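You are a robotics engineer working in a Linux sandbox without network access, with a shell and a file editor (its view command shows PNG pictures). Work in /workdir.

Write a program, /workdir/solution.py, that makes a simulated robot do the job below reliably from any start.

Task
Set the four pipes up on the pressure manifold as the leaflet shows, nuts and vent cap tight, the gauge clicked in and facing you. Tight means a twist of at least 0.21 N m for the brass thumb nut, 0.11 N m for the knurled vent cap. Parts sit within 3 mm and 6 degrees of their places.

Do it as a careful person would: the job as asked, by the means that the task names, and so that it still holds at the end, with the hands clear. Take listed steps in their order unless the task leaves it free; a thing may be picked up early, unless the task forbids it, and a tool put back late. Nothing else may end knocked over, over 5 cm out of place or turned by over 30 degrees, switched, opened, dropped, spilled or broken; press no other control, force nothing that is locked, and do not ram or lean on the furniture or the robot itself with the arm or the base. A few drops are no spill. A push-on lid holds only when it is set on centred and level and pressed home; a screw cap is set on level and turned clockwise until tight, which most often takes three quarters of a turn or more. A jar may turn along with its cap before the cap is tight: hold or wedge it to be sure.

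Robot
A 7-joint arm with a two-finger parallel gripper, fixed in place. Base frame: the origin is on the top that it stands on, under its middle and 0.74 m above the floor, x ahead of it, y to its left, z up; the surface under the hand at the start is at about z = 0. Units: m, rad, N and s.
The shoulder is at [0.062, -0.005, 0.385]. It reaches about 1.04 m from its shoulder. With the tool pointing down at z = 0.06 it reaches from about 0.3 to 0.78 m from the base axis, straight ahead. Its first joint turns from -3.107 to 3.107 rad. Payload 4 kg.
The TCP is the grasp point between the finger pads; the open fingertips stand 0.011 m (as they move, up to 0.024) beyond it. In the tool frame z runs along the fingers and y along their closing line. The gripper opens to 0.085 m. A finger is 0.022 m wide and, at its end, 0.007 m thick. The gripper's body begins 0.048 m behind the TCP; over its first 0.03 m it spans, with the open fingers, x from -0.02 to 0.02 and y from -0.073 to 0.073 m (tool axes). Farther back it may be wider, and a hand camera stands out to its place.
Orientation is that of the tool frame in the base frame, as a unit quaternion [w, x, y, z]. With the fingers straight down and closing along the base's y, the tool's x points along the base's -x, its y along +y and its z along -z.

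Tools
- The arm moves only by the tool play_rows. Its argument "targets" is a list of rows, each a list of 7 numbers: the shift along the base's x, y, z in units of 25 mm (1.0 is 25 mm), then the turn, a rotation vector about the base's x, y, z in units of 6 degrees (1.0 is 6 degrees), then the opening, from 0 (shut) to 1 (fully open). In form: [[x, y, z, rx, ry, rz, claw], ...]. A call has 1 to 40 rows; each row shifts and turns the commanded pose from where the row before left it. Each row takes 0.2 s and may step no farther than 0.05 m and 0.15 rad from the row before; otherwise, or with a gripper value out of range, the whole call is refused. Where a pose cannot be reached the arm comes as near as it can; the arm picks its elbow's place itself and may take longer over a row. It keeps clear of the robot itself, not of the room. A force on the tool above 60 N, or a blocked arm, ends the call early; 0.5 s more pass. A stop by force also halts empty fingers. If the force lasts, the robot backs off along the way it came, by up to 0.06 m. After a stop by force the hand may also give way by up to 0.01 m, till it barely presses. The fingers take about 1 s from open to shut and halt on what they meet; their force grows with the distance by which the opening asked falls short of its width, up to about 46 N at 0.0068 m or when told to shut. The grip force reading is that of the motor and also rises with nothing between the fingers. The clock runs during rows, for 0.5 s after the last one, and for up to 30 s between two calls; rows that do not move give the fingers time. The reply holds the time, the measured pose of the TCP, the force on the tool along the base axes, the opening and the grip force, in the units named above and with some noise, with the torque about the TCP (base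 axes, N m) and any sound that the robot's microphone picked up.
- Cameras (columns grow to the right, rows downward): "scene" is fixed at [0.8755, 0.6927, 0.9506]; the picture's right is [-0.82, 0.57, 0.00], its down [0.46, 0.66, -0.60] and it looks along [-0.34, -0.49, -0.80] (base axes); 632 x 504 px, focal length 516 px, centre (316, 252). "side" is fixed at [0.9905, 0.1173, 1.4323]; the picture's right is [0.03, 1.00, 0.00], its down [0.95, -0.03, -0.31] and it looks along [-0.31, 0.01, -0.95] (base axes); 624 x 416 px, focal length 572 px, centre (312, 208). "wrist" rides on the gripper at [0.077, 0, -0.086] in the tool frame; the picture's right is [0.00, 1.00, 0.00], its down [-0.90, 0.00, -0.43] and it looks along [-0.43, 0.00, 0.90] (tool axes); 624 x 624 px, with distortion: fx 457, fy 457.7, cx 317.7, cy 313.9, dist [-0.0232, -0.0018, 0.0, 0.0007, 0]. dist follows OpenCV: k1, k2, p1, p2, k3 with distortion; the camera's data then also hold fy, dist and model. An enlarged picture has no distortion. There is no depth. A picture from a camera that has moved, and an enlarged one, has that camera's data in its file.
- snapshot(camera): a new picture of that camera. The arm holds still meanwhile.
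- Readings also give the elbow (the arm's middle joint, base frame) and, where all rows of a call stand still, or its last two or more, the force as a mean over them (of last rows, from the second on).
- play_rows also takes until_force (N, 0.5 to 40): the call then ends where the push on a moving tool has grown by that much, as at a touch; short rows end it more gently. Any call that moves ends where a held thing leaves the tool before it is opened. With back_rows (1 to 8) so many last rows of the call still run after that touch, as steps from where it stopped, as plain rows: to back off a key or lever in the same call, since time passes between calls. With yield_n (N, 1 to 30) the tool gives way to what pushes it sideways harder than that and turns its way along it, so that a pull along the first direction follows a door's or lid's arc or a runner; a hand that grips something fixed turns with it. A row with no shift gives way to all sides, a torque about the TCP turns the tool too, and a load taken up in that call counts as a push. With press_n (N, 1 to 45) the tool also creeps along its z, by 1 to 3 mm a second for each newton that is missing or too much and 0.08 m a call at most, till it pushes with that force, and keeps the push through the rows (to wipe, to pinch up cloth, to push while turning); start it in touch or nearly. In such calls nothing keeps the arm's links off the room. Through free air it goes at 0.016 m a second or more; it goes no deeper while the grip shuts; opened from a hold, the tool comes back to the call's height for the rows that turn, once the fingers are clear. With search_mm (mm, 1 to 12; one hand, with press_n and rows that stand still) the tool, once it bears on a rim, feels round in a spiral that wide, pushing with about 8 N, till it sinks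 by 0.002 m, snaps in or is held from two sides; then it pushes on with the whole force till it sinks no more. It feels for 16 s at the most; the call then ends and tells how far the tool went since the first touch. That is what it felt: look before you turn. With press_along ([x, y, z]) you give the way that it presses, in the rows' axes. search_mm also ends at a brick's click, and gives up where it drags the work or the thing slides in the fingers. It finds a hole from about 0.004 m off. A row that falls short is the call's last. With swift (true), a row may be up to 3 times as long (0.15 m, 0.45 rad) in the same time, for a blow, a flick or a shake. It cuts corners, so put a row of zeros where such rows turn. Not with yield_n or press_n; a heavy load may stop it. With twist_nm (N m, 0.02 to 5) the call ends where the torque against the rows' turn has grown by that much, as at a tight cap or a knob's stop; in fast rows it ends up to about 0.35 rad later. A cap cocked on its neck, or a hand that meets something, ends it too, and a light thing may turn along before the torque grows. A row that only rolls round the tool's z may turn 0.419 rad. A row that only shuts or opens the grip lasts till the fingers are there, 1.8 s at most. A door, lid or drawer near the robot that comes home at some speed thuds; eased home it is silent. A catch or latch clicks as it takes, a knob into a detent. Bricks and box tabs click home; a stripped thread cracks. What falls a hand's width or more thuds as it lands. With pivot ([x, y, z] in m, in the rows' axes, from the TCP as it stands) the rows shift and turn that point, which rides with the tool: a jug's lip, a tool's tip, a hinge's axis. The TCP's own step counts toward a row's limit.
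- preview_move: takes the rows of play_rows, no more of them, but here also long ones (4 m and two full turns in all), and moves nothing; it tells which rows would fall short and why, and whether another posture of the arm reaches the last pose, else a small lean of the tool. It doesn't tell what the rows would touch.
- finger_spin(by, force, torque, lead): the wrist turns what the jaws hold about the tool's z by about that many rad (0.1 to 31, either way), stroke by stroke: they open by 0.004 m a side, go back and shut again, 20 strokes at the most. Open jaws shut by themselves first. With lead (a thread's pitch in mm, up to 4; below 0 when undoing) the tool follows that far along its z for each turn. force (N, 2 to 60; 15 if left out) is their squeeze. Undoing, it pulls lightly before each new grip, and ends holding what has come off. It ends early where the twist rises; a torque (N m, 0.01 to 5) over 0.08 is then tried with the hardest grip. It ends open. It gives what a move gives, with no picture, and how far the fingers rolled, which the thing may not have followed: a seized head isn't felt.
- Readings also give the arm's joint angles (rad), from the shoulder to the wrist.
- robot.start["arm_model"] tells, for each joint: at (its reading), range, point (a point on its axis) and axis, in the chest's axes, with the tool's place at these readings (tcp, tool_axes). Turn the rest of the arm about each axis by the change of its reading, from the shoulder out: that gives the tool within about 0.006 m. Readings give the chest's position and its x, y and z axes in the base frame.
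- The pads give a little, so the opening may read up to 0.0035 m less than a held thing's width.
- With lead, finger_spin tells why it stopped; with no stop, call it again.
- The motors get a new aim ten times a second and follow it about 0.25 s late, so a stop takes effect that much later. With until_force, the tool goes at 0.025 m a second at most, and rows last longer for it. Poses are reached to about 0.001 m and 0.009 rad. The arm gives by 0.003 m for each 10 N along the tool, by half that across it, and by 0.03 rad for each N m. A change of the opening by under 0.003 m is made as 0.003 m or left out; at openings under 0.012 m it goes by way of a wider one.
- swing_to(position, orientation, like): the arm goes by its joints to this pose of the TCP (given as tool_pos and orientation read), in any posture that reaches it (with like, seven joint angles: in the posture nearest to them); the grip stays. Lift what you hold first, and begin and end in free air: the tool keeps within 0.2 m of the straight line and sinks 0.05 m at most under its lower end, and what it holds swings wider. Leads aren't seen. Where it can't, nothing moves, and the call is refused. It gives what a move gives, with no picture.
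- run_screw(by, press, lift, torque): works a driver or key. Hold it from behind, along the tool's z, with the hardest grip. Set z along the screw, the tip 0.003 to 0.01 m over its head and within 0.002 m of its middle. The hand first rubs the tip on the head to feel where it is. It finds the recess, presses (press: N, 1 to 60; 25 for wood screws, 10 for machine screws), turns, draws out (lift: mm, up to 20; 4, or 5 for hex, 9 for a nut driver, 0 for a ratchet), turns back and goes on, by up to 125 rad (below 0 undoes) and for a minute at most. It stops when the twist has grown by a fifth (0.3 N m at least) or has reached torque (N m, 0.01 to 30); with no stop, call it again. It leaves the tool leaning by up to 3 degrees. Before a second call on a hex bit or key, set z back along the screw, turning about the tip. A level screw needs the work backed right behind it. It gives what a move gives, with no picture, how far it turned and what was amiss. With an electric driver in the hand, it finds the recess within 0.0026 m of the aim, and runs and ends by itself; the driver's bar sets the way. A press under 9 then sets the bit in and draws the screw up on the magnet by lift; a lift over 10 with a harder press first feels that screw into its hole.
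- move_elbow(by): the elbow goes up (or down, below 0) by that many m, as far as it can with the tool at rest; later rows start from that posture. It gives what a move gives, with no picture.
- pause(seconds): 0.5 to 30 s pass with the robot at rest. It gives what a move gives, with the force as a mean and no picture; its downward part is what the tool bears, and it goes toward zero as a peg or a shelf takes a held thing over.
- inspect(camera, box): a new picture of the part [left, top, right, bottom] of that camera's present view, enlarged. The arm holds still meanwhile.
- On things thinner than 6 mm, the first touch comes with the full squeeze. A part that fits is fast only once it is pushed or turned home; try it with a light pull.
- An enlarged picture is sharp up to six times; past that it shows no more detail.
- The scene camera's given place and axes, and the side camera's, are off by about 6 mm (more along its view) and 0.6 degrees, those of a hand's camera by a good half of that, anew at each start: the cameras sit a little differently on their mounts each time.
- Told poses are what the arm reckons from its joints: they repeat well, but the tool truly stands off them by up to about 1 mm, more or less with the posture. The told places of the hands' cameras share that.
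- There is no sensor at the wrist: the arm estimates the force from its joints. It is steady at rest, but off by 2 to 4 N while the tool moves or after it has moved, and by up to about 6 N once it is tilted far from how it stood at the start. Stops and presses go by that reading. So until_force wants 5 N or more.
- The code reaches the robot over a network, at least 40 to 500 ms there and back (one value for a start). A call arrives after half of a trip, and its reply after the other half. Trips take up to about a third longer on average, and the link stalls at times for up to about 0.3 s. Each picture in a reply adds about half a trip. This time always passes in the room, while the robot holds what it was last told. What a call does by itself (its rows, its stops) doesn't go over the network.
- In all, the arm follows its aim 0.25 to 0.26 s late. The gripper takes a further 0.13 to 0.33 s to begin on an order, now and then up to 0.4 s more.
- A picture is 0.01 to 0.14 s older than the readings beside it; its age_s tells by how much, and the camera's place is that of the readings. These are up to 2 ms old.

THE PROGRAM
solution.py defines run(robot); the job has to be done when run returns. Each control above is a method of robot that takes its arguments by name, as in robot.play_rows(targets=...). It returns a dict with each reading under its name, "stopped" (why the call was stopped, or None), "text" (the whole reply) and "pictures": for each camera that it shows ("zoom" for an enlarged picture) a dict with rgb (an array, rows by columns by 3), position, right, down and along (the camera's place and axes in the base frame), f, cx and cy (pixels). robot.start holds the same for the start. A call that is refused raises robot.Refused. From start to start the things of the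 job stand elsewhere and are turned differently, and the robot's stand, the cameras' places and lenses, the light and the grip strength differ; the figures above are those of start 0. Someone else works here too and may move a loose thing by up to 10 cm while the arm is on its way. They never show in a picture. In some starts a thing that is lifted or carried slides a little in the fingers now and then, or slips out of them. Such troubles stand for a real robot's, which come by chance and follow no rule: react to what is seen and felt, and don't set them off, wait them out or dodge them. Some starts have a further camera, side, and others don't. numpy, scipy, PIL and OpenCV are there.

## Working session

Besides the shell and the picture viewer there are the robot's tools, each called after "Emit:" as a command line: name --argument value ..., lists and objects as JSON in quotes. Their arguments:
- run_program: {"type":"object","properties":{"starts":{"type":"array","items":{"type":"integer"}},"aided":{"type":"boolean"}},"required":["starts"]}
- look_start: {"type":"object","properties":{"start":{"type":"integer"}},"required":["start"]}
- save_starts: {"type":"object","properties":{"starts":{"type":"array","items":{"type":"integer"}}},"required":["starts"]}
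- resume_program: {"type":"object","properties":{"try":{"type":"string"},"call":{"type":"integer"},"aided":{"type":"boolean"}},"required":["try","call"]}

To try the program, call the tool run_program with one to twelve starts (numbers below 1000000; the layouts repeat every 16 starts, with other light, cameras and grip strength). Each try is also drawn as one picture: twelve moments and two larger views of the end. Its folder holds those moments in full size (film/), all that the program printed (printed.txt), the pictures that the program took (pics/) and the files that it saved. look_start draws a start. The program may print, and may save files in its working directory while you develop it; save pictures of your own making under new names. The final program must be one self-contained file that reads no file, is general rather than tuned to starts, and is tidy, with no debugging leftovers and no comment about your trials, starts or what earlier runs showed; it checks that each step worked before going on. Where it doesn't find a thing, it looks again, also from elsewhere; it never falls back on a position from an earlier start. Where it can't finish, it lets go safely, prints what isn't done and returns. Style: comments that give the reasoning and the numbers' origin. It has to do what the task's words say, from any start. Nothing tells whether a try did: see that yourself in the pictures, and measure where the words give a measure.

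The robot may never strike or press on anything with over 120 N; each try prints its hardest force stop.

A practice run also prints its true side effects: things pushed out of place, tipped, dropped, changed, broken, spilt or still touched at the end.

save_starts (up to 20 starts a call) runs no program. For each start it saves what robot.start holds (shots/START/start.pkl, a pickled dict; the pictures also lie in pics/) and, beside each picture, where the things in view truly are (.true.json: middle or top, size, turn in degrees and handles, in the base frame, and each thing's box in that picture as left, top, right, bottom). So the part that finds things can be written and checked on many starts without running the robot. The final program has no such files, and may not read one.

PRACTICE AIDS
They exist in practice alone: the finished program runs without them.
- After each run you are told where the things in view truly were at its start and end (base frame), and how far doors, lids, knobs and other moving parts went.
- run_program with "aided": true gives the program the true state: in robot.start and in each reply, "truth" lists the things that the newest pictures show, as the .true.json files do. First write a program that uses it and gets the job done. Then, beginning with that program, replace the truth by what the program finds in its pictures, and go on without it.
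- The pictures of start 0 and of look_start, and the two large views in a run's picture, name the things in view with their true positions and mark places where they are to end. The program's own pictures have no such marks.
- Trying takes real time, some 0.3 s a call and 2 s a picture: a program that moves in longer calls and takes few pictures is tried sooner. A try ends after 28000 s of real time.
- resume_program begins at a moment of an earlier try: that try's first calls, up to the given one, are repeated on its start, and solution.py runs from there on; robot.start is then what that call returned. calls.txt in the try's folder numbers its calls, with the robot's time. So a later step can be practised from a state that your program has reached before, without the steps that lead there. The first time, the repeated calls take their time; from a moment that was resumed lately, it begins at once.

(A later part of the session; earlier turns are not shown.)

```bash
cd /workdir; cat src/50_bench.py
```

```text
# ---------------------------------------------------------------------------
# The bench: what is where, and getting about over it
# ---------------------------------------------------------------------------

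PARTS = {"yoke": 1, "gauge": 1, **{pipe: 1 for pipe in PIPES}, "stopper": 4, "nut": 2, "gasket": 4, "cap": 1}
# The leaflet, the tallest thing, ends at 0.27 m.
SURVEY_HEIGHT = 0.36
# A pipe on a tray ends at 0.1 m; passing over that clears one that was moved unseen, too.
TRAVEL_FLOOR = 0.12
# The stages of a fit (mm) for a thing whose place is known to a millimetre or two.
FINE = (1.8, 1.2, 0.8, 0.6, 0.6)
# A force that surely is a touch: the arm's estimate is off by up to 6 N in motion.
BUMP = 12


class Bench:
    def __init__(self, robot):
        self.arm = Arm(robot)
        self.things = []
        self.held = None  # a Thing, posed in the tool's frame
        self.table = None  # points known to lie on the table
        self.correction = np.eye(4)
        self.whole = View(robot.start["pictures"]["wrist"], self.arm.tool, self.arm.width)

    def all(self, kind):
        return [thing for thing in self.things if thing.kind == kind]

    def one(self, kind):
        return self.all(kind)[0]

    def without(self, *some):
        return [thing for thing in self.things if thing not in some]

    def in_hand(self):
        """The held thing, posed in the base frame."""
        return self.held.placed(self.arm.tool @ self.held.at)

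    def outline(self, width):
        """Points all over the hand and what it holds, in the tool's frame."""
        points = hand_points(round(width, 3))
        if self.held:
            points = np.vstack([points] + [apply(self.held.at, solid.edges(np.ones(3))[0]) for solid in self.held.solids])
        return points

    # -- Moving ---------------------------------------------------------------

    def route(self, to, floor):
        """Rows that swing the hand round to a pose, or to a point over it, rising over what is in the way."""
        a, b = self.arm.polar(), to_polar(to)
        stride = 0.025 if self.held else 0.04
        way = np.linalg.norm([b[0] - a[0], (b[1] - a[1]) * max(a[0], b[0]), b[2] - a[2]])
        turning = abs(b[1] - a[1] + b[5] - a[5]) + np.linalg.norm(b[3:5] - a[3:5])
        shares = np.linspace(0, 1, int(max(way / stride, turning / 0.125)) + 2)
        path = [from_polar(a + (b - a) * share) for share in shares]
        terrain = Terrain(self.things)
        points = self.outline(self.arm.width)
        rises = np.array([terrain.shortfall(tool, points, floor) for tool in path])
        # The arm cuts corners by about a row, so each rise holds for the next rows too.
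        rises = np.maximum(ndimage.maximum_filter1d(rises, 3), 0)
        rises = (rises - 0.7 * stride * np.abs(np.subtract.outer(*[np.arange(len(path))] * 2))).max(axis=1)
        path = [raised(tool, rise) for tool, rise in zip(path, rises)]
        rows = blend(self.arm.aim, path[0], stride) + path[:1]
        for start, end in zip(path, path[1:]):
            rows += blend(start, end, 0.049, 0.14)
        return rows + path[-1:]

    def travel(self, to, opening=None, floor=TRAVEL_FLOOR):
        """Goes to a pose by way of free air, and feels its way down the last stretch."""
        rows = self.route(to, floor)
        if not self.arm.reaches(rows + [to]):
            self.arm.call("move_elbow", by=0.3)
            if not self.arm.reaches(rows + [to]):
                raise Trouble("the arm doesn't reach")
        # Empty fingers change their opening, but only once they have risen.
        late = len(rows) if self.held or opening is None else len(rows) - min(len(rows) // 2, 6)
        self.check(self.arm.follow(rows, [self.arm.opening] * late + [opening] * (len(rows) - late)))
        self.arm.square_up()
        if self.arm.aim[2, 3] - to[2, 3] > 5 * MM:
            self.check(self.arm.line(to, until_force=BUMP))

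    @staticmethod
    def check(stopped):
        if stopped:
            raise Trouble(f"the arm stopped: {stopped}")

    # -- Taking pictures ------------------------------------------------------

    def snap(self, thing=None, margin=0.015):
        """The whole picture, or the part round a thing enlarged."""
        low, side = np.zeros(2), self.whole.size.min()
        if thing:
            local = apply(inverse(self.arm.tool @ LENS @ self.correction), thing.centre())
            # Enlarging gains nothing beyond six times.
            side = int(np.clip(2 * (thing.radius + margin) * self.whole.f / local[2], side / 6, side))
            low = np.clip(self.whole.centre + self.whole.f * local[:2] / local[2] - side / 2, 0, self.whole.size - side)
        reply = self.arm.call("inspect", camera="wrist", box=[int(v) for v in (*low, *(low + side))])
        view = View(reply["pictures"]["zoom"], self.arm.tool, self.arm.width, self.whole.white if thing else None)
        if not thing:
            self.whole = view
        self.mount([view])
        return view

    def mount(self, views):
        """Applies the calibration, and masks the leaflet, whose drawings look like the parts."""
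        for view in views:
            view.mount(self.correction, 0.014 if self.things else 0.03)
            for leaflet in self.all("leaflet"):
                view.hide(apply(leaflet.at, leaflet.solids[0].corners()), 0.01 * view.f)

    def viewpoints(self, thing, count, distance):
        """Tool poses that show the thing unhidden and from well apart, for little travel."""
        centre, tools = thing.centre(), []
        for slant, azimuth, roll, far in itertools.product(
                (0.15, 0.45, 0.7), np.radians(np.arange(0, 360, 30)), np.radians(np.arange(-90, 91, 30)), (1, 1.25, 1.6)):
            along = turn(UP * azimuth) @ turn((0, slant, 0)) @ -UP
            camera = turn_onto(LENS[:3, 2] * (1, -1, -1), turn(-UP * (azimuth + roll)) @ along)
            rot = turn(UP * (azimuth + roll)) @ camera @ DOWN
            tools.append(pose(centre - far * distance * along - rot @ LENS[:3, 3], rot))
        tools, terrain = np.array(tools), Terrain(self.things)
        tools = tools[np.isfinite(terrain.strain(tools)) & (tools[:, 2, 2] < -0.6)]
        tools = tools[[terrain.shortfall(tool, self.outline(FULL_OPEN)[::3], TRAVEL_FLOOR) <= 0 for tool in tools]]
        if not len(tools):
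            raise Trouble(f"there is no way to look at the {thing.kind}")
        eyes = tools[:, :3, :3] @ LENS[:3, 3] + tools[:, :3, 3]
        ways, spans = unit(eyes - centre), np.linalg.norm(eyes - centre, axis=1)
        corners = thing.corners()[::len(thing.hull) // 8 + 1]
        tall = [other for other in self.without(thing) if other.corners()[:, 2].max() > centre[2] + 0.01]
        hidden = np.mean([np.isfinite(first_met(tall, corner, unit(eyes - corner))[0]) for corner in corners], axis=0)
        polars = np.array([to_polar(tool) for tool in tools])
        costs = 2 * hidden + 4 * spans + 0.4 * np.arccos(-tools[:, 2, 2]) + 0.5 * (ways[:, 2] > 0.95) + terrain.strain(tools)
        chosen, roll = [], self.arm.polar()[5]
        for _ in range(count):
            apart = np.arccos(np.clip(ways @ ways[chosen].T, -1, 1)).min(axis=1, initial=0.7)
            chosen.append(np.argmin(costs + 0.1 * np.abs(polars[:, 5] - roll) - 3 * apart))
            roll = polars[chosen[-1], 5]
        return tools[chosen]

    def views_of(self, thing, count=2, distance=0.25, zoom=True):
        """Whole pictures of the thing's place, and enlarged ones."""
        wide, close = [], []
        for tool in self.viewpoints(thing, count, distance):
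            self.travel(tool, FULL_OPEN)
            wide.append(self.snap())
            if zoom:
                close.append(self.snap(thing))
        return wide, close

    def sweep(self, again=False):
        """Pictures nearly straight down, from two arcs round the robot. Leaning
        out by 0.445 rad sets the camera upright. A second sweep looks from elsewhere."""
        azimuths = np.arange(-97.5, 98, 15) if again else np.arange(-90, 91, 15)
        if self.arm.polar()[1] > 0:
            azimuths = azimuths[::-1]
        near, far = ((0.5, -0.1), (0.72, -0.6)) if again else ((0.44, -0.25), (0.66, -0.445))
        views = []
        for (radius, lean), azimuth in [(near, a) for a in azimuths] + [(far, a) for a in azimuths[::-1]]:
            self.travel(from_polar([radius, np.radians(azimuth), SURVEY_HEIGHT, 0, lean, 0]), FULL_OPEN, 0.3)
            views.append(self.snap())
        return views

    @staticmethod
    def evidence(views, centre=None):
        if centre is not None:
            return Evidence(views, centre[:2] - 0.2, centre[:2] + 0.2)
        eyes = np.array([view.eye[:2] for view in views])
        return Evidence(views, eyes.min(axis=0) - 0.3, eyes.max(axis=0) + 0.3)

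    # -- Knowing where things are -----------------------------------------------

    def survey(self):
        """Finds everything, and calibrates the camera."""
        self.arm.line(raised(self.arm.aim, max(SURVEY_HEIGHT - self.arm.aim[2, 3], 0)))
        self.arm.square_up()
        self.things, views = [], []
        for again in (False, True):
            views += self.sweep(again)
            if len(self.things) < 2:
                evidence = self.evidence(views)
                self.things = find("manifold", 1, evidence, [], 0.3)
                self.things += find("leaflet", 1, evidence, self.things, 0.2)
                if len(self.things) < 2:
                    continue
                self.calibrate(views)
            self.mount(views)
            evidence = self.evidence(views)
            for kind, count in PARTS.items():
                self.things += find(kind, count - len(self.all(kind)), evidence, self.things, 0.5)
            if all(len(self.all(kind)) == count for kind, count in PARTS.items()):
                break
        if len(self.things) < 2:
            raise Trouble("the manifold or the leaflet is nowhere to be seen")
        self.find_trays(views)
        self.table = np.vstack([thing.corners()[:, :2] for thing in self.things])

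    def calibrate(self, views):
        """Looks at the manifold with the hand rolled and leant in six ways."""
        manifold, near = self.one("manifold"), []
        terrain = Terrain(self.things)
        for roll, lean, height in ((-1.6, 0, 0.3), (-0.8, 0.2, 0.24), (0, -0.3, 0.22), (0.8, 0.2, 0.24), (1.6, 0, 0.3), (0, 0.1, 0.33)):
            tool = from_polar([*to_polar(manifold.at)[:2], height, 0, lean, roll])
            camera = tool @ LENS
            aimed = camera[:3, 3] + camera[:3, 2] * (0.03 - camera[2, 3]) / camera[2, 2]
            tool = shifted(tool, (manifold.at[:3, 3] - aimed) * (1, 1, 0))
            tool = raised(tool, max(terrain.shortfall(tool, hand_points(FULL_OPEN), 0), 0))
            if np.isfinite(terrain.strain(tool[None])[0]):
                self.travel(tool)
                near.append(self.snap())
        fitted, self.correction = calibrate(near + best_views(views, manifold, 5), manifold, np.eye(4), (6, 4, 3, 2, 1.5, 1, 1, 0.7))
        manifold.move(fitted.at)

    def read_leaflet(self):
        """The pipes in the order of the ports."""
        leaflet = self.one("leaflet")
        wide, _ = self.views_of(Thing("drawing", leaflet.at, [Block((-15, 55, 1), (190, 95, 2), None, SHEET)]), 2, zoom=False)
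        for view in wide:
            view.mount(self.correction)
        leaflet.move(fit(leaflet, wide, self.without(leaflet), STANDING).at)
        return read_order(leaflet, wide)

    def find_trays(self, views):
        """The trays are as grey as shadows are, so they are sought from what lies on their pegs."""
        gaskets = np.array([gasket.centre() for gasket in self.all("gasket") if gasket.centre()[2] > 0.015])
        if len(gaskets) > 1:
            row = flat_pose(*gaskets.mean(axis=0), heading(np.linalg.svd(gaskets - gaskets.mean(axis=0))[2][0]))
            self.things.append(find_tray("gasket tray", row, 75, views, self.things))
        for yoke in self.all("yoke"):
            self.things.append(find_tray("yoke tray", yoke.at, -65, views, self.things))

    def track(self, thing, views):
        """Follows the manifold or a tray. Trays slide at a touch of 2 N. Returns the fit's support."""
        others = self.without(thing) + ([self.in_hand()] if self.held else [])
        loose = np.array([MM, MM, 1e-6, 1e-5, 1e-5, 0.003])
        fitted = fit(thing, views, others, loose, FINE)
        if fitted.support < 0.6:
            slid = fit(thing, views, others, 8 * loose, (10, 6, 4, 2.5) + FINE)
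            fitted = slid if slid.support > fitted.support + 0.05 else fitted
        self.shift(thing, fitted.at)
        return fitted.support

    def shift(self, thing, at):
        """What is on the manifold or a tray goes along with it."""
        riders = [other for other in self.things if other.kind in PARTS and thing.kind not in PARTS and bears(thing, other)]
        change = at @ inverse(thing.at)
        for other in [thing] + riders:
            other.move(change @ other.at)

    def measure(self, thing, wide, close, also):
        """Fits a loose thing to close views, from its last pose and those in `also`. Returns whether it is there."""
        others = self.without(thing)
        guesses = [thing] + [thing.placed(at) for at in also]
        if thing.kind in ("nut", "cap", "gauge"):
            # From afar these look much the same either way up.
            flip = pose(thing.middle) @ pose(rot=turn(np.pi * (UP if thing.kind == "gauge" else np.array([1, 0, 0]))))
            guesses.append(thing.placed(thing.at @ flip @ pose(-thing.middle)))
        for attempt in range(2):
            fits = [fit(fit(guess, wide, others), close, others, reaches=FINE) for guess in guesses]
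            for each in fits:
                each.share = likeness(each, close, others)
            best = max(fits, key=merit)
            if attempt or (best.support > 0.6 and best.share > 0.5):
                break
            guesses = fits + find(thing.kind, 1, self.evidence(wide, thing.centre()), others)
        there = best.support > 0.45 and best.share > 0.5
        if there:
            thing.move(best.at)
        return there

    def find_near(self, thing):
        """Looks for a thing within 0.2 m of its last place. Returns whether it is there."""
        wide, _ = self.views_of(thing, 4, 0.36, False)
        found = find(thing.kind, 1, self.evidence(wide, thing.centre()), self.without(thing), 0.5)
        if found:
            self.shift(thing, found[0].at)
        return bool(found)

    def seek(self, kind, others):
        """Looks all over the table for one more thing of a kind."""
        for again in (False, True):
            for thing in find(kind, 1, self.evidence(self.sweep(again)), others, 0.5):
                return thing
        raise Lost(f"the {kind} is nowhere to be seen")

    def find_again(self, thing):
        if not self.find_near(thing):
            self.shift(thing, self.seek(thing.kind, self.without(thing)).at)

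    def examine(self, thing, also=()):
        """Measures a loose thing from close by, and makes sure of its neighbours."""
        for _ in range(3):
            wide, close = self.views_of(thing)
            centre = thing.centre()
            for base in self.all("gasket tray") + self.all("yoke tray") + self.all("manifold"):
                if bears(base, thing, 0.04):
                    self.track(base, wide)
            there = self.measure(thing, wide, close, also)
            # One that has moved lay at the edge of the enlarged pictures.
            sharp = there and np.linalg.norm(thing.centre() - centre) < 0.015
            for other in self.without(thing):
                near = other.kind in PARTS and np.linalg.norm(other.centre() - centre) < 0.15
                if near and not (other.seated or other.missed) and likeness(other, wide, self.without(other), unseen=1) < 0.35:
                    other.missed = not self.find_near(other)
            if sharp:
                return
            if not there:
                self.find_again(thing)
            also = ()
        raise Trouble(f"the {thing.kind} can't be made out")
```

```bash
cd /workdir; cat src/60_hands.py src/65_gasket.py src/67_thread.py
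```

```text
# ---------------------------------------------------------------------------
# Handling: taking parts, and setting them down
# ---------------------------------------------------------------------------

# How far (m and rad, along the tool's axes) a part may sit from where it was
# gripped. The pads centre it and keep it square to their closing line.
IN_HAND = np.array([3 * MM, 0.5 * MM, 3 * MM, 0.01, 0.15, 0.01])
# A force at which a part that is being set down has landed.
LANDED = 7


class Hands(Bench):
    def grips(self, thing):
        """Whether the fingers are shut on the thing. The pads give, so its width reads up to 3.5 mm low."""
        return -3.7 * MM < self.arm.width - width_of(thing.kind) < 2.5 * MM

    def look_again(self, thing):
        """A last look at a thing under the hand, from a posture that shares its errors with the grip."""
        seen = fit(thing, [self.snap(thing)], self.without(thing), np.array([MM, MM, 0.3 * MM, 0.01, 0.01, 0.01]), FINE)
        if seen.support < 0.4:
            raise Trouble(f"the {thing.kind} is no longer where it was")
        thing.move(seen.at)

    def pick(self, thing, way):
        """Grips a thing that has just been examined, and lifts it clear."""
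        arm, grip = self.arm, inverse(way.at) @ way.tool
        back = 0.03 * way_in(way.tool)
        thing.move(way.at)
        self.travel(shifted(way.tool, back + 0.01 * UP), way.opening)
        arm.settle(shifted(way.tool, back + 0.01 * UP), MM)
        self.look_again(thing)
        tool = thing.at @ grip
        arm.line(shifted(tool, back))
        arm.settle(shifted(tool, back))
        self.check(arm.line(tool, 0.003, until_force=BUMP))
        arm.settle(tool, 0.8 * MM)
        arm.grip(0)
        if not self.grips(thing):
            arm.grip(way.opening)
            raise Trouble(f"the fingers missed the {thing.kind}")
        self.things.remove(thing)
        self.held = thing
        at = inverse(arm.tool) @ thing.at
        thing.move(self.squared(thing.placed(at)))
        self.check(arm.line(shifted(tool, back), 0.006))
        self.look_in_hand()

    @staticmethod
    def squared(thing):
        """The pose in the tool's frame that the shutting pads give to a thing."""
        gauge = thing.kind == "gauge"
        axis, middle = thing.at[:3, 1 if gauge else 2], apply(thing.at, UP * 0.048 if gauge else thing.middle)
        rot = turn_onto(axis, axis * (1, 0, 1)) @ thing.at[:3, :3]
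        if thing.kind == "yoke":
            rot = turn_onto(rot[:, 0], rot[:, 0] * (1, 0, 1)) @ rot
        aside = np.sign(middle[1]) * (18.5 * MM - WALL / 2) if thing.kind == "gasket" else 0
        return pose((middle[0], aside, middle[2]), rot) @ pose(-apply(inverse(thing.at), middle))

    def look_in_hand(self):
        """Measures how the held thing sits in the fingers, where it may have slid."""
        thing, tool = self.in_hand(), self.arm.tool
        if not self.grips(thing):
            raise Trouble(f"the {thing.kind} has left the fingers")
        view, axes = self.snap(thing, 0.01), tool[:3, :3]
        seen = fit(thing, [view], (), IN_HAND, FINE, axes)
        if seen.support < 0.65:
            pivot = tool @ pose(UP * (tip(self.arm.width) - 0.008))
            guesses = [thing.placed(pivot @ pose(np.array([x, 0, z]) * MM, turn((0, lean, 0))) @ inverse(pivot) @ thing.at)
                       for x, z, lean in itertools.product((-5, 0, 5), (-4, 0, 4, 9), (-0.25, 0, 0.25))]
            guesses.sort(key=lambda guess: -likeness(guess, [view]))
            fits = [fit(guess, [view], (), IN_HAND, (4, 2.5) + FINE, axes) for guess in guesses[:5]]
            seen = max([seen] + fits, key=lambda each: each.support + 0.05 * (each is seen))
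        self.held.support = seen.support
        if seen.support > 0.4:
            self.held.move(inverse(tool) @ seen.at)

    def hover(self, at, height):
        """Carries the held thing to a height over a pose and makes sure of the grip. Returns the tool pose for that pose."""
        self.travel(raised(at @ inverse(self.held.at), height))
        self.look_in_hand()
        return at @ inverse(self.held.at)

    def let_go(self, opening, rise=0.04):
        """Opens the fingers and draws them off. Returns the thing, as it was left."""
        arm, thing = self.arm, self.held
        thing.move(self.in_hand().at)
        self.things.append(thing)
        self.held = None
        arm.aim = arm.tool
        arm.grip(opening)
        back = shifted(arm.aim, 0.03 * way_in(arm.aim))
        arm.follow(blend(arm.aim, back, 0.006) + blend(back, raised(back, rise - 0.03), 0.02))
        return thing

    def lower(self, tool, past):
        """Lowers the held thing to a tool pose, and up to `past` farther till it lands.
        Where it lands on a rim instead, it feels round for the hole."""
        arm = self.arm
        arm.line(raised(tool, -past), 0.002, until_force=LANDED)
        if arm.tool[2, 3] > tool[2, 3] + 4 * MM and self.grips(self.held):
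            arm.follow([arm.aim] * 3, press_n=10, search_mm=4, press_along=[0, 0, -1])
            arm.aim = arm.tool
            if arm.tool[2, 3] > tool[2, 3] + 2.5 * MM:
                raise Trouble(f"the {self.held.kind} met something on its way down")
        if not self.grips(self.held):
            raise Trouble(f"the {self.held.kind} has left the fingers")

    def put_down(self, way):
        """Sets the held thing down at a station."""
        arm, entry = self.arm, STEM * (self.held.kind == "gauge" and tilt_of(way.at) < 0.1)
        tool = self.hover(way.at, entry + 0.015)
        if entry:
            tray = self.one("yoke tray")
            before = tray.at
            self.track(tray, [self.snap(), self.snap(self.held.placed(way.at), 0.02)])
            tool = tray.at @ inverse(before) @ tool
        arm.line(raised(tool, entry + 4 * MM))
        arm.settle(raised(tool, entry + 4 * MM))
        self.lower(tool, 0.7 * MM)
        self.let_go(way.opening)

    def set_aside(self):
        """Gets rid of the held thing, in whatever grip it is. Where the fingertips stand out below it, it has to fall a little."""
        for drop in np.array([0, 4, 10]) * MM:
            stops = stations(self.held, inverse(self.held.at)[None], self.things, self.table, drop)
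            best = min(stops, key=lambda stop: stop.costs[0], default=None)
            if best and np.isfinite(best.costs[0]):
                return self.put_down(best.way(0))
        raise Trouble(f"there is nowhere to put the {self.held.kind}")

    def make_room(self, thing):
        """Moves the nearest loose part that can be gripped away from a thing that can't."""
        def gap(other):
            return cKDTree(other.corners()).query(thing.corners())[0].min()

        for other in sorted((other for other in self.without(thing) if other.kind in PARTS), key=gap):
            if gap(other) < 0.08 and not other.seated and other.kind != "gasket":
                self.examine(other)
                move = plan(other, None, self.without(other), self.table)
                if move:
                    self.pick(other, move[0])
                    return self.put_down(move[1])
        raise Trouble(f"there is no room to grip the {thing.kind}")

    def fetch(self, thing, goal):
        """Takes a thing that has just been examined in a grip that suits its goal."""
        for _ in range(5):
            move = plan(thing, goal, self.without(thing), self.table)
            if move:
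                take, leave, at_goal = move
                self.pick(thing, take)
                if at_goal:
                    return
                self.put_down(leave)
            else:
                self.make_room(thing)
            self.examine(thing)
        raise Trouble(f"the {thing.kind} won't come into a grip that suits")

    def recover(self):
        """After trouble: backs off upward, and takes note of a part that has left the fingers."""
        arm = self.arm
        arm.aim = arm.tool
        if self.held and not self.grips(self.held):
            thing, self.held = self.held, None
            fallen = thing.placed(arm.tool @ thing.at)
            thing.move(resting(thing, fallen.at[:3, :3], *fallen.centre()[:2], 0).at)
            self.things.append(thing)
        arm.line(raised(arm.aim, 0.04), 0.008, until_force=40)
# ---------------------------------------------------------------------------
# Getting a gasket off its peg
# ---------------------------------------------------------------------------

# A gasket lies on a ledge, 12 mm over the tray, round a boss that fills its
# bore. One pad presses 1.5 mm into its rim, lifts that side over the boss and
# pushes it off. These are the pad's places: ahead of the rim, and its tip's
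# height over the gasket's underside (mm).
FLICK = ((-2, -6.5), (1.5, -6.5), (6, 5), (36, 5))
FLICK_OPENING = 0.052


def on_peg(gasket):
    return gasket.centre()[2] > 0.018 and min(tilt_of(gasket.at), np.pi - tilt_of(gasket.at)) < 0.2


def flicks(gasket, others):
    """Ways to push the gasket off its peg, the best first: each is the tool
    poses for FLICK and the pose in which the gasket should land."""
    terrain, found = Terrain(others, gasket.centre()), []
    foot, (grips, costs) = gasket.centre() - UP * 1.5 * MM, grips_of("gasket")
    for yaw in np.radians(np.arange(0, 360, 15)):
        push = pose(foot, turn(UP * yaw))
        # It lands with its front on the tray and its back on the ledge.
        landing = push @ pose((0.031, 0, -0.006), turn((0, 0.35, 0)))
        spots = apply(push, [(0.033 + r * np.cos(a), r * np.sin(a), 0) for r in (0, 0.011, 0.022) for a in np.linspace(-2, 2, 13)])
        if terrain.under(spots, 2 * MM).max() > 0.012:
            continue
        cost = (Access("gasket", grips, landing, terrain).costs + costs).min() + 0.5 * np.ptp(terrain.under(spots)) / TRAY_TOP
        for side, lean in itertools.product((-1, 1), (0, 0.12, -0.12, 0.24, -0.24)):
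            # The hand may lean along the pad's face, where the arm's reach calls for it.
            rot = turn((lean, 0, 0)) @ turn(UP * side * np.pi / 2) @ DOWN
            tools = np.array([push @ pose(np.array([x - 18.5, 0, z]) * MM + (FLICK_OPENING / 2, 0, 0) - rot[:, 2] * tip(FLICK_OPENING), rot)
                              for x, z in FLICK])
            swept = np.array([tools[0], tools[2], *blend(tools[2], tools[3], 0.011)])
            total = (cost + 3 * abs(lean) + (terrain.strain(swept) + 0.3 * posture(raised(swept, 0.13))[2]).max()
                     + terrain.cramp(raised(swept, 1.5 * MM), FLICK_OPENING).max())
            if np.isfinite(total):
                found.append((total, tools, landing))
    return [each[1:] for each in sorted(found, key=lambda each: each[0])]
# ---------------------------------------------------------------------------
# Threads
# ---------------------------------------------------------------------------

# For each kind: its pitch, which is the way down in one turn, and the twist (N m) that ends the
# tightening. The task asks for 0.21 and 0.11; the arm's estimate is off by up to 0.1 in a slow turn.
Thread = collections.namedtuple("Thread", "pitch twist")
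THREADS = {"nut": Thread(1.25 * MM, 0.32), "cap": Thread(1.0 * MM, 0.22)}
# The turn in one row. A stop comes a row late, so more would strain a thread that is tight.
STROKE_STEP = np.radians(4)


def stroke(part, others, opening):
    """Tool poses that turn a part clockwise, as far as there is room. Under the yoke's end the hand has to lean."""
    terrain, found = Terrain(others, part.centre()), []
    twins = np.array([part.at @ flat_pose(0, 0, 0, -yaw) for yaw in np.arange(0, 2 * np.pi - 1e-6, STROKE_STEP)])
    for grip, cost in zip(*grips_of(part.kind)):
        lean = np.arccos(np.clip(-grip[2, 2], -1, 1))
        if lean < 0.6:
            tools = twins @ grip
            costs = terrain.strain(tools) + posture(raised(tools, 0.13))[2] + terrain.cramp(raised(tools, -MM), opening)
            for rows in (61, 51, 41, 33, 27, 21, 17, 13, 9):
                worst = ndimage.maximum_filter1d(costs, rows, mode="wrap", origin=-(rows // 2))
                found.append((worst.min() + cost + lean + 25 / rows, np.roll(tools, -worst.argmin(), axis=0)[:rows]))
    cost, tools = min(found, key=lambda each: each[0])
    if not np.isfinite(cost):
        raise Trouble(f"there is no room to turn the {part.kind}")
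    return tools
```

```bash
cd /workdir; cat src/70_job.py
```

```text
# ---------------------------------------------------------------------------
# The job
# ---------------------------------------------------------------------------

# For each kind, in mm: the height of its place over the table; how far over that it
# comes to rest, to be pressed or screwed down; and how far over that it begins to enter.
Seat = collections.namedtuple("Seat", "height rest entry")
SEATS = {"gasket": Seat(20, 23, 0), "stopper": Seat(102, 0, 12), "yoke": Seat(128, 0, 26), "nut": Seat(138, 8.5, 7.5),
         "cap": Seat(29.5, 3, 8.5), "gauge": Seat(24, 1.5, 12.5), **{pipe: Seat(24, 0, 16) for pipe in PIPES}}


class Step:
    """A step of the leaflet: a kind of part, its place on the manifold, and the part once it is chosen."""

    def __init__(self, name, kind, at):
        self.name, self.kind, self.place = name, kind, at @ spot(0, 0, SEATS[kind].height)
        self.part = None
        self.fastened = kind not in ("nut", "cap", "gauge")
        self.setbacks = 0

    def done(self):
        return self.part is not None and self.part.seated


def leaflet_steps(order):
    steps = [Step(f"{kind} on port {k + 1}", kind, PORTS[k])
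             for row in (["gasket"] * 4, order, ["stopper"] * 4) for k, kind in enumerate(row)]
    return steps + [Step("yoke", "yoke", spot(0, 24)), Step("left nut", "nut", STUDS[0]),
                    Step("right nut, and both nuts tight", "nut", STUDS[1]),
                    Step("vent cap", "cap", VENT), Step("gauge", "gauge", SOCKET)]


class Job(Hands):
    def __init__(self, robot):
        super().__init__(robot)
        self.steps = []

    def goal(self, place):
        return self.one("manifold").at @ place

    def offset(self, part, place):
        """How a part stands to its place: off to the side, over it, and turned."""
        twins = self.goal(place) @ symmetries(part.kind)
        way = part.centre() - apply(twins[0], part.middle)
        turned = min(angle_between(part.at[:3, 2], twin[:3, 2]) for twin in twins)
        if part.kind in OBLONG:
            turned = min(np.linalg.norm(turn_of(part.at[:3, :3] @ twin[:3, :3].T)) for twin in twins)
        return np.hypot(*way[:2]), way[2], turned

    def sits(self, part, place):
        """Within the task's 3 mm and 6 degrees, less what the pictures may be off by."""
        aside, over, turned = self.offset(part, place)
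        return np.hypot(aside, over) < 2.5 * MM and turned < np.radians(4.5)

    def is_on(self, part, place):
        """Whether a gasket needs only a press, or a nut or the cap only turns."""
        aside, over, turned = self.offset(part, place)
        most = 0.6 if part.kind == "gasket" else 0.15 if part.kind in THREADS else 0
        return aside < 4 * MM and -6 * MM < over < (SEATS[part.kind].rest + 3) * MM and turned < most

    # -- Putting in -----------------------------------------------------------

    def way_to(self, place, like=None):
        """The Way in which to let go of the held part at its place; if it can be, with the hand turned as in `like`."""
        kind, goal = self.held.kind, self.goal(place)
        terrain = Terrain(self.things, goal[:3, 3])
        # The fingertip in a gasket's bore has to stay over the port, however deep it dips.
        for more in range(-2, 5) if kind == "gasket" else (0,):
            access = Access(kind, inverse(self.held.at)[None], raised(goal, (SEATS[kind].rest + more) * MM), terrain, like=like)
            if np.isfinite(access.costs[0]):
                return access.way(0)
        self.set_aside()
        raise Trouble(f"the {kind} needs a new grip")

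    def align(self, place):
        """Brings the held part just over its place. Returns the Way in which to let go of it."""
        arm, manifold, entry = self.arm, self.one("manifold"), SEATS[self.held.kind].entry * MM
        way = self.way_to(place)
        for _ in range(4):
            self.hover(way.at, entry + 0.013)
            if self.track(manifold, [self.snap()]) < 0.3:
                self.find_again(manifold)
            way = self.way_to(place, way)
            if np.linalg.norm(raised(way.tool, entry + 0.013) - arm.aim) < 0.1:
                arm.line(raised(way.tool, entry + 4 * MM))
                arm.settle(raised(way.tool, entry + 4 * MM), 0.4 * MM)
                return way
        raise Trouble(f"the {self.held.kind} won't line up with its place")

    def put_in(self, step):
        """Lowers the held part into its place as far as it goes, and lets go."""
        way = self.align(step.place)
        self.arm.heard = ""
        if step.kind == "gasket":
            # A fingertip fills part of its bore, so it is let fall from just over the port.
            self.check(self.arm.line(way.tool))
        else:
            self.lower(way.tool, 3 * MM)
        step.fastened = self.click() if step.kind == "gauge" else step.kind not in THREADS
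        self.let_go(way.opening)

    def click(self):
        """Presses the held gauge home, no harder than need be. Returns whether it was heard to snap in."""
        arm = self.arm
        # It takes up to 45 N. The arm gives 0.3 mm for each newton, and the stop comes
        # a row late, so the last press reaches about 50 N.
        for force, stride in ((18, MM), (30, MM), (40, 2.5 * MM)):
            if "snap" not in arm.heard and self.grips(self.held):
                arm.line(raised(arm.tool, -0.004 - 0.4 * MM * force), stride, until_force=force)
                arm.line(arm.tool)
        return "snap" in arm.heard

    def sight(self, part, place):
        """A part under the hand, as a picture shows it on the axis of its place. None if it isn't there."""
        twin = min(self.goal(place) @ symmetries(part.kind), key=lambda at: np.abs(at - part.at).sum())
        view, others = self.snap(part.placed(twin)), self.without(part)
        loose = np.array([MM, MM, 2 * MM, 0.03, 0.03, 0.05])
        heights = np.arange(0, SEATS[part.kind].rest + 2, 3) * MM if part.kind in THREADS else [0]
        seen = max((fit(part.placed(raised(twin, z)), [view], others, loose, (3,) + FINE) for z in heights), key=lambda seen: seen.support)
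        return seen if seen.support > 0.45 and likeness(seen, [view], others) > 0.4 else None

    def confirm(self, part, place):
        seen = self.sight(part, place)
        if not seen or not self.sits(seen, place):
            raise Trouble(f"the {part.kind} doesn't seem to sit in its place")
        part.move(seen.at)

    def come_over(self, part, place, tools, opening):
        """Goes over the first of some tool poses for a part in its place.
        Returns them, corrected by where the manifold shows from there."""
        manifold = self.one("manifold")
        before = manifold.at
        self.travel(raised(tools[0], 0.04), opening)
        self.arm.settle(raised(tools[0], 0.04), MM)
        self.track(manifold, [self.snap()])
        part.move(self.goal(place))
        return manifold.at @ inverse(before) @ tools

    # -- Gaskets ----------------------------------------------------------------

    def flick(self, gasket):
        """Pushes a gasket off its peg."""
        arm = self.arm
        for attempt in range(4):
            ways = flicks(gasket, self.without(gasket))
            if not ways:
                raise Trouble("there is no room at the gasket's peg")
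            tools, landing = ways[min(attempt, len(ways) - 1)]
            centre = gasket.centre()
            self.travel(raised(tools[0], 0.035), FLICK_OPENING)
            arm.settle(raised(tools[0], 0.035), MM)
            self.look_again(gasket)
            start, pressed, lifted, end = shifted(tools, gasket.centre() - centre)
            self.check(arm.line(start, 0.004, until_force=BUMP))
            arm.settle(start, 0.4 * MM)
            gasket.move(landing)
            self.check(arm.follow(blend(start, pressed, MM) + blend(pressed, lifted, MM) + blend(lifted, end, 0.003)))
            arm.line(raised(end, 0.03))
            self.examine(gasket)
            if not on_peg(gasket):
                return
        raise Trouble("the gasket stays on its peg")

    def press_gasket(self, gasket, place):
        """A gasket that falls onto its port hangs there aslant. Both fingertips, astride the port,
        take it down. It jams if it is aslant the wrong way for them; then they try crosswise."""
        arm, opening = self.arm, 0.029
        gasket.move(self.goal(place))
        yaws = np.radians(np.arange(0, 360, 10))
        costs = 0.5 * np.sin(yaws - heading(arm.tool[:3, 0])) ** 2
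        for _ in range(3):
            terrain = Terrain(self.without(gasket), gasket.centre())
            tools = np.array([pose(gasket.centre() + UP * (2 * MM + tip(opening)), turn(UP * yaw) @ DOWN) for yaw in yaws])
            # The port itself leaves just 2 mm, so the rest of the room is judged with wider fingers.
            best = np.argmin(costs + terrain.strain(tools) + terrain.cramp(tools, 0.045))
            tool = self.come_over(gasket, place, tools[[best]], opening)[0]
            arm.line(raised(tool, 0.021))
            arm.settle(raised(tool, 0.021))
            arm.line(raised(tool, -MM), 0.002, until_force=BUMP)
            down = arm.tool[2, 3] < tool[2, 3] + 3 * MM
            arm.line(raised(tool, 0.05), 0.008)
            if down:
                return
            costs = costs + 2 * np.cos(yaws - yaws[best]) ** 2

    # -- Threads ----------------------------------------------------------------

    def screw(self, step, home):
        """Turns a nut or the cap till it is tight, or if not `home`, down to a millimetre over its seat."""
        arm, part, place = self.arm, step.part, step.place
        opening, tight = width_of(part.kind) + 9 * MM, False
        tools = stroke(part.placed(self.goal(place)), self.without(part), opening)
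        for _ in range(5):
            tools = self.come_over(part, place, tools, opening)
            seen = self.sight(part, place)
            if not seen:
                raise Trouble(f"the {part.kind} isn't on its thread")
            part.move(seen.at)
            over = self.offset(part, place)[1]
            self.note("height", over)
            if tight if home else over < 1.6 * MM:
                return
            if over < -2.2 * MM:
                raise Trouble(f"the {part.kind} goes down past its seat")
            arm.line(raised(tools[0], 0.022))
            self.check(arm.line(tools[0], 0.004, until_force=BUMP))
            rows_a_metre = 2 * np.pi / STROKE_STEP / THREADS[part.kind].pitch
            if home:
                tight = self.tighten(part, tools[:41], opening, (over + 1.5 * MM) * rows_a_metre)
            else:
                rows = int((over - MM) * rows_a_metre)
                while rows > 1 and self.wring(part, tools[:rows + 1], opening, 2) is None:
                    rows -= len(tools) - 1
            arm.line(raised(arm.aim, 0.04), 0.008)
        raise Trouble(f"the {part.kind} turns without going down")

    def tighten(self, part, tools, opening, rows):
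        """Strokes of about so many rows in all. Returns whether the part is tight: it then
        stops the hand twice running, within the 0.3 rad that the pads may give."""
        stalls = 0
        for _ in range(int(max(rows, 0) / len(tools)) + 3):
            turned = self.wring(part, tools, opening, 1)
            stalls = stalls + 1 if turned is not None and turned < 0.3 else 0
            if stalls == 2:
                return True
        return False

    def wring(self, part, tools, opening, pace):
        """One stroke, by `pace` of the tool poses in a row: back to the first one, grip, turn and let go.
        Returns the angle after which the twist stopped it, or None if it didn't."""
        arm, thread = self.arm, THREADS[part.kind]

        def turned_from(tool, to):
            return (heading(tool[:3, 1]) - heading(to[:3, 1]) + 0.5) % (2 * np.pi) - 0.5

        swing, axis = turned_from(tools[0], arm.aim), pose(part.at[:3, 3])
        back = [axis @ flat_pose(0, 0, 0, yaw) @ inverse(axis) @ tools[0] for yaw in np.linspace(-swing, 0, int(abs(swing) / 0.135) + 2)]
        self.check(arm.follow(back + back[-1:]))
        arm.settle(tools[0], 0.8 * MM)
        arm.grip(0)
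        if not self.grips(part):
            arm.grip(opening)
            raise Trouble(f"the {part.kind} isn't between the fingers")
        start = arm.tool
        rows = [raised(tool, -k * STROKE_STEP / (2 * np.pi) * thread.pitch) for k, tool in enumerate(tools)]
        stopped = arm.follow(rows[pace::pace], twist_nm=thread.twist)
        turned = turned_from(start, arm.tool)
        self.stroked(turned, stopped)
        arm.grip(opening)
        if stopped and "torque" not in stopped:
            self.check(stopped)
        return turned if stopped else None

    def fasten(self, step):
        """A nut that is tightened alone tips the yoke, so both are run down first."""
        alike = [other for other in self.steps if other.kind == step.kind]
        if step.kind == "nut":
            self.screw(step, home=False)
        if all(other is step or other.done() for other in alike):
            for other in alike:
                self.screw(other, home=True)
        step.fastened = True

    # -- One step, and all of them ------------------------------------------------

    def choose(self, kind):
        """The loose part of a kind that has most room round it."""
        parts = [part for part in self.all(kind) if all(part is not step.part for step in self.steps)]
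        if not parts:
            parts = [self.seek(kind, self.things)]
            self.things += parts
        tall = np.vstack([thing.corners() for thing in self.things if thing.kind in PARTS or thing.kind == "leaflet"])
        return min(parts, key=lambda part: (np.hypot(*(tall - part.centre())[:, :2].T) < 0.06).sum())

    def look_at(self, part, place):
        """Examines a part. One that was last known over its place may be anywhere on its way in."""
        goal, seat, also = self.goal(place), SEATS[part.kind], []
        if self.offset(part, place)[0] < 0.02:
            also = [part.at] + [raised(goal, z * MM) for z in np.arange(0, seat.rest + seat.entry + 1, 4)]
            part.move(raised(goal, seat.rest * MM / 2))
        self.examine(part, also)

    def assemble(self, step):
        """Does one step, going on from wherever an earlier try has left its part."""
        kind, place = step.kind, step.place
        if self.held and self.held is not step.part:
            self.set_aside()
        part = step.part = step.part or self.choose(kind)
        if not self.held:
            self.look_at(part, place)
            if step.fastened and self.sits(part, place):
                return
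            if not self.is_on(part, place):
                if kind == "gasket" and on_peg(part) and not bears(self.one("manifold"), part):
                    self.flick(part)
                self.fetch(part, raised(self.goal(place), SEATS[kind].rest * MM))
        if self.held:
            self.put_in(step)
        if kind == "gasket":
            self.press_gasket(part, place)
        if kind in THREADS:
            self.fasten(step)
        if not step.fastened:
            raise Trouble(f"the {kind} doesn't click in")
        self.confirm(part, place)

    def review(self):
        """Looks the manifold over. A part that has left its place has to be put in anew."""
        manifold = self.one("manifold")
        wide, _ = self.views_of(manifold, 2, 0.33, False)
        self.track(manifold, wide)
        for step in reversed(self.steps):
            if step.done():
                part, others = step.part, self.without(step.part)
                # What lies under another part can't have left before that one.
                covered = np.isfinite(first_met([other for other in others if other.seated], part.centre(), UP[None])[0][0])
                part.seated = covered or likeness(part, wide, others, unseen=1) > 0.3

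    def work(self):
        """Does the steps in their order, and looks the work over after each setback and at the end."""
        unsure = False
        while unsure or self.undone():
            step = (self.undone() or self.steps[-1:])[0]
            try:
                if unsure and not self.held:
                    self.review()
                    unsure = False
                else:
                    self.assemble(step)
                    step.part.seated = True
                    unsure = unsure or not self.undone()
            except Trouble as trouble:
                step.setbacks += 3 if isinstance(trouble, Lost) else 1
                if step.setbacks > 5:
                    raise
                print(f"{step.name}: {trouble}; trying again.")
                self.recover()
                unsure = any(other.done() for other in self.steps)

    def undone(self):
        return [step for step in self.steps if not step.done()]

    def prepare(self):
        """Finds the things and reads the leaflet."""
        for last in (False, False, True):
            try:
                self.survey()
                self.steps = leaflet_steps(self.read_leaflet())
                return
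            except Trouble as trouble:
                if last:
                    raise
                print(f"Looking round: {trouble}; trying again.")
                self.recover()

    def withdraw(self):
        """Puts down whatever the hand holds, and takes it well clear."""
        arm = self.arm
        try:
            if self.held:
                self.set_aside()
        except Trouble:
            self.recover()
        if self.held:
            arm.line(raised(arm.aim, -arm.aim[2, 3]), 0.005, until_force=LANDED)
            self.let_go(min(arm.width + 0.014, FULL_OPEN))
        arm.line(raised(arm.aim, max(SURVEY_HEIGHT - arm.aim[2, 3], 0)))


def run(robot):
    job = Job(robot)
    try:
        job.prepare()
        job.work()
        print("The manifold is set up.")
    except Trouble as trouble:
        undone = [step.name for step in job.undone()] if job.steps else ["every step"]
        print(f"Giving up: {trouble}. Not done: {'; '.join(undone + ['the last look'])}.")
    job.withdraw()
```

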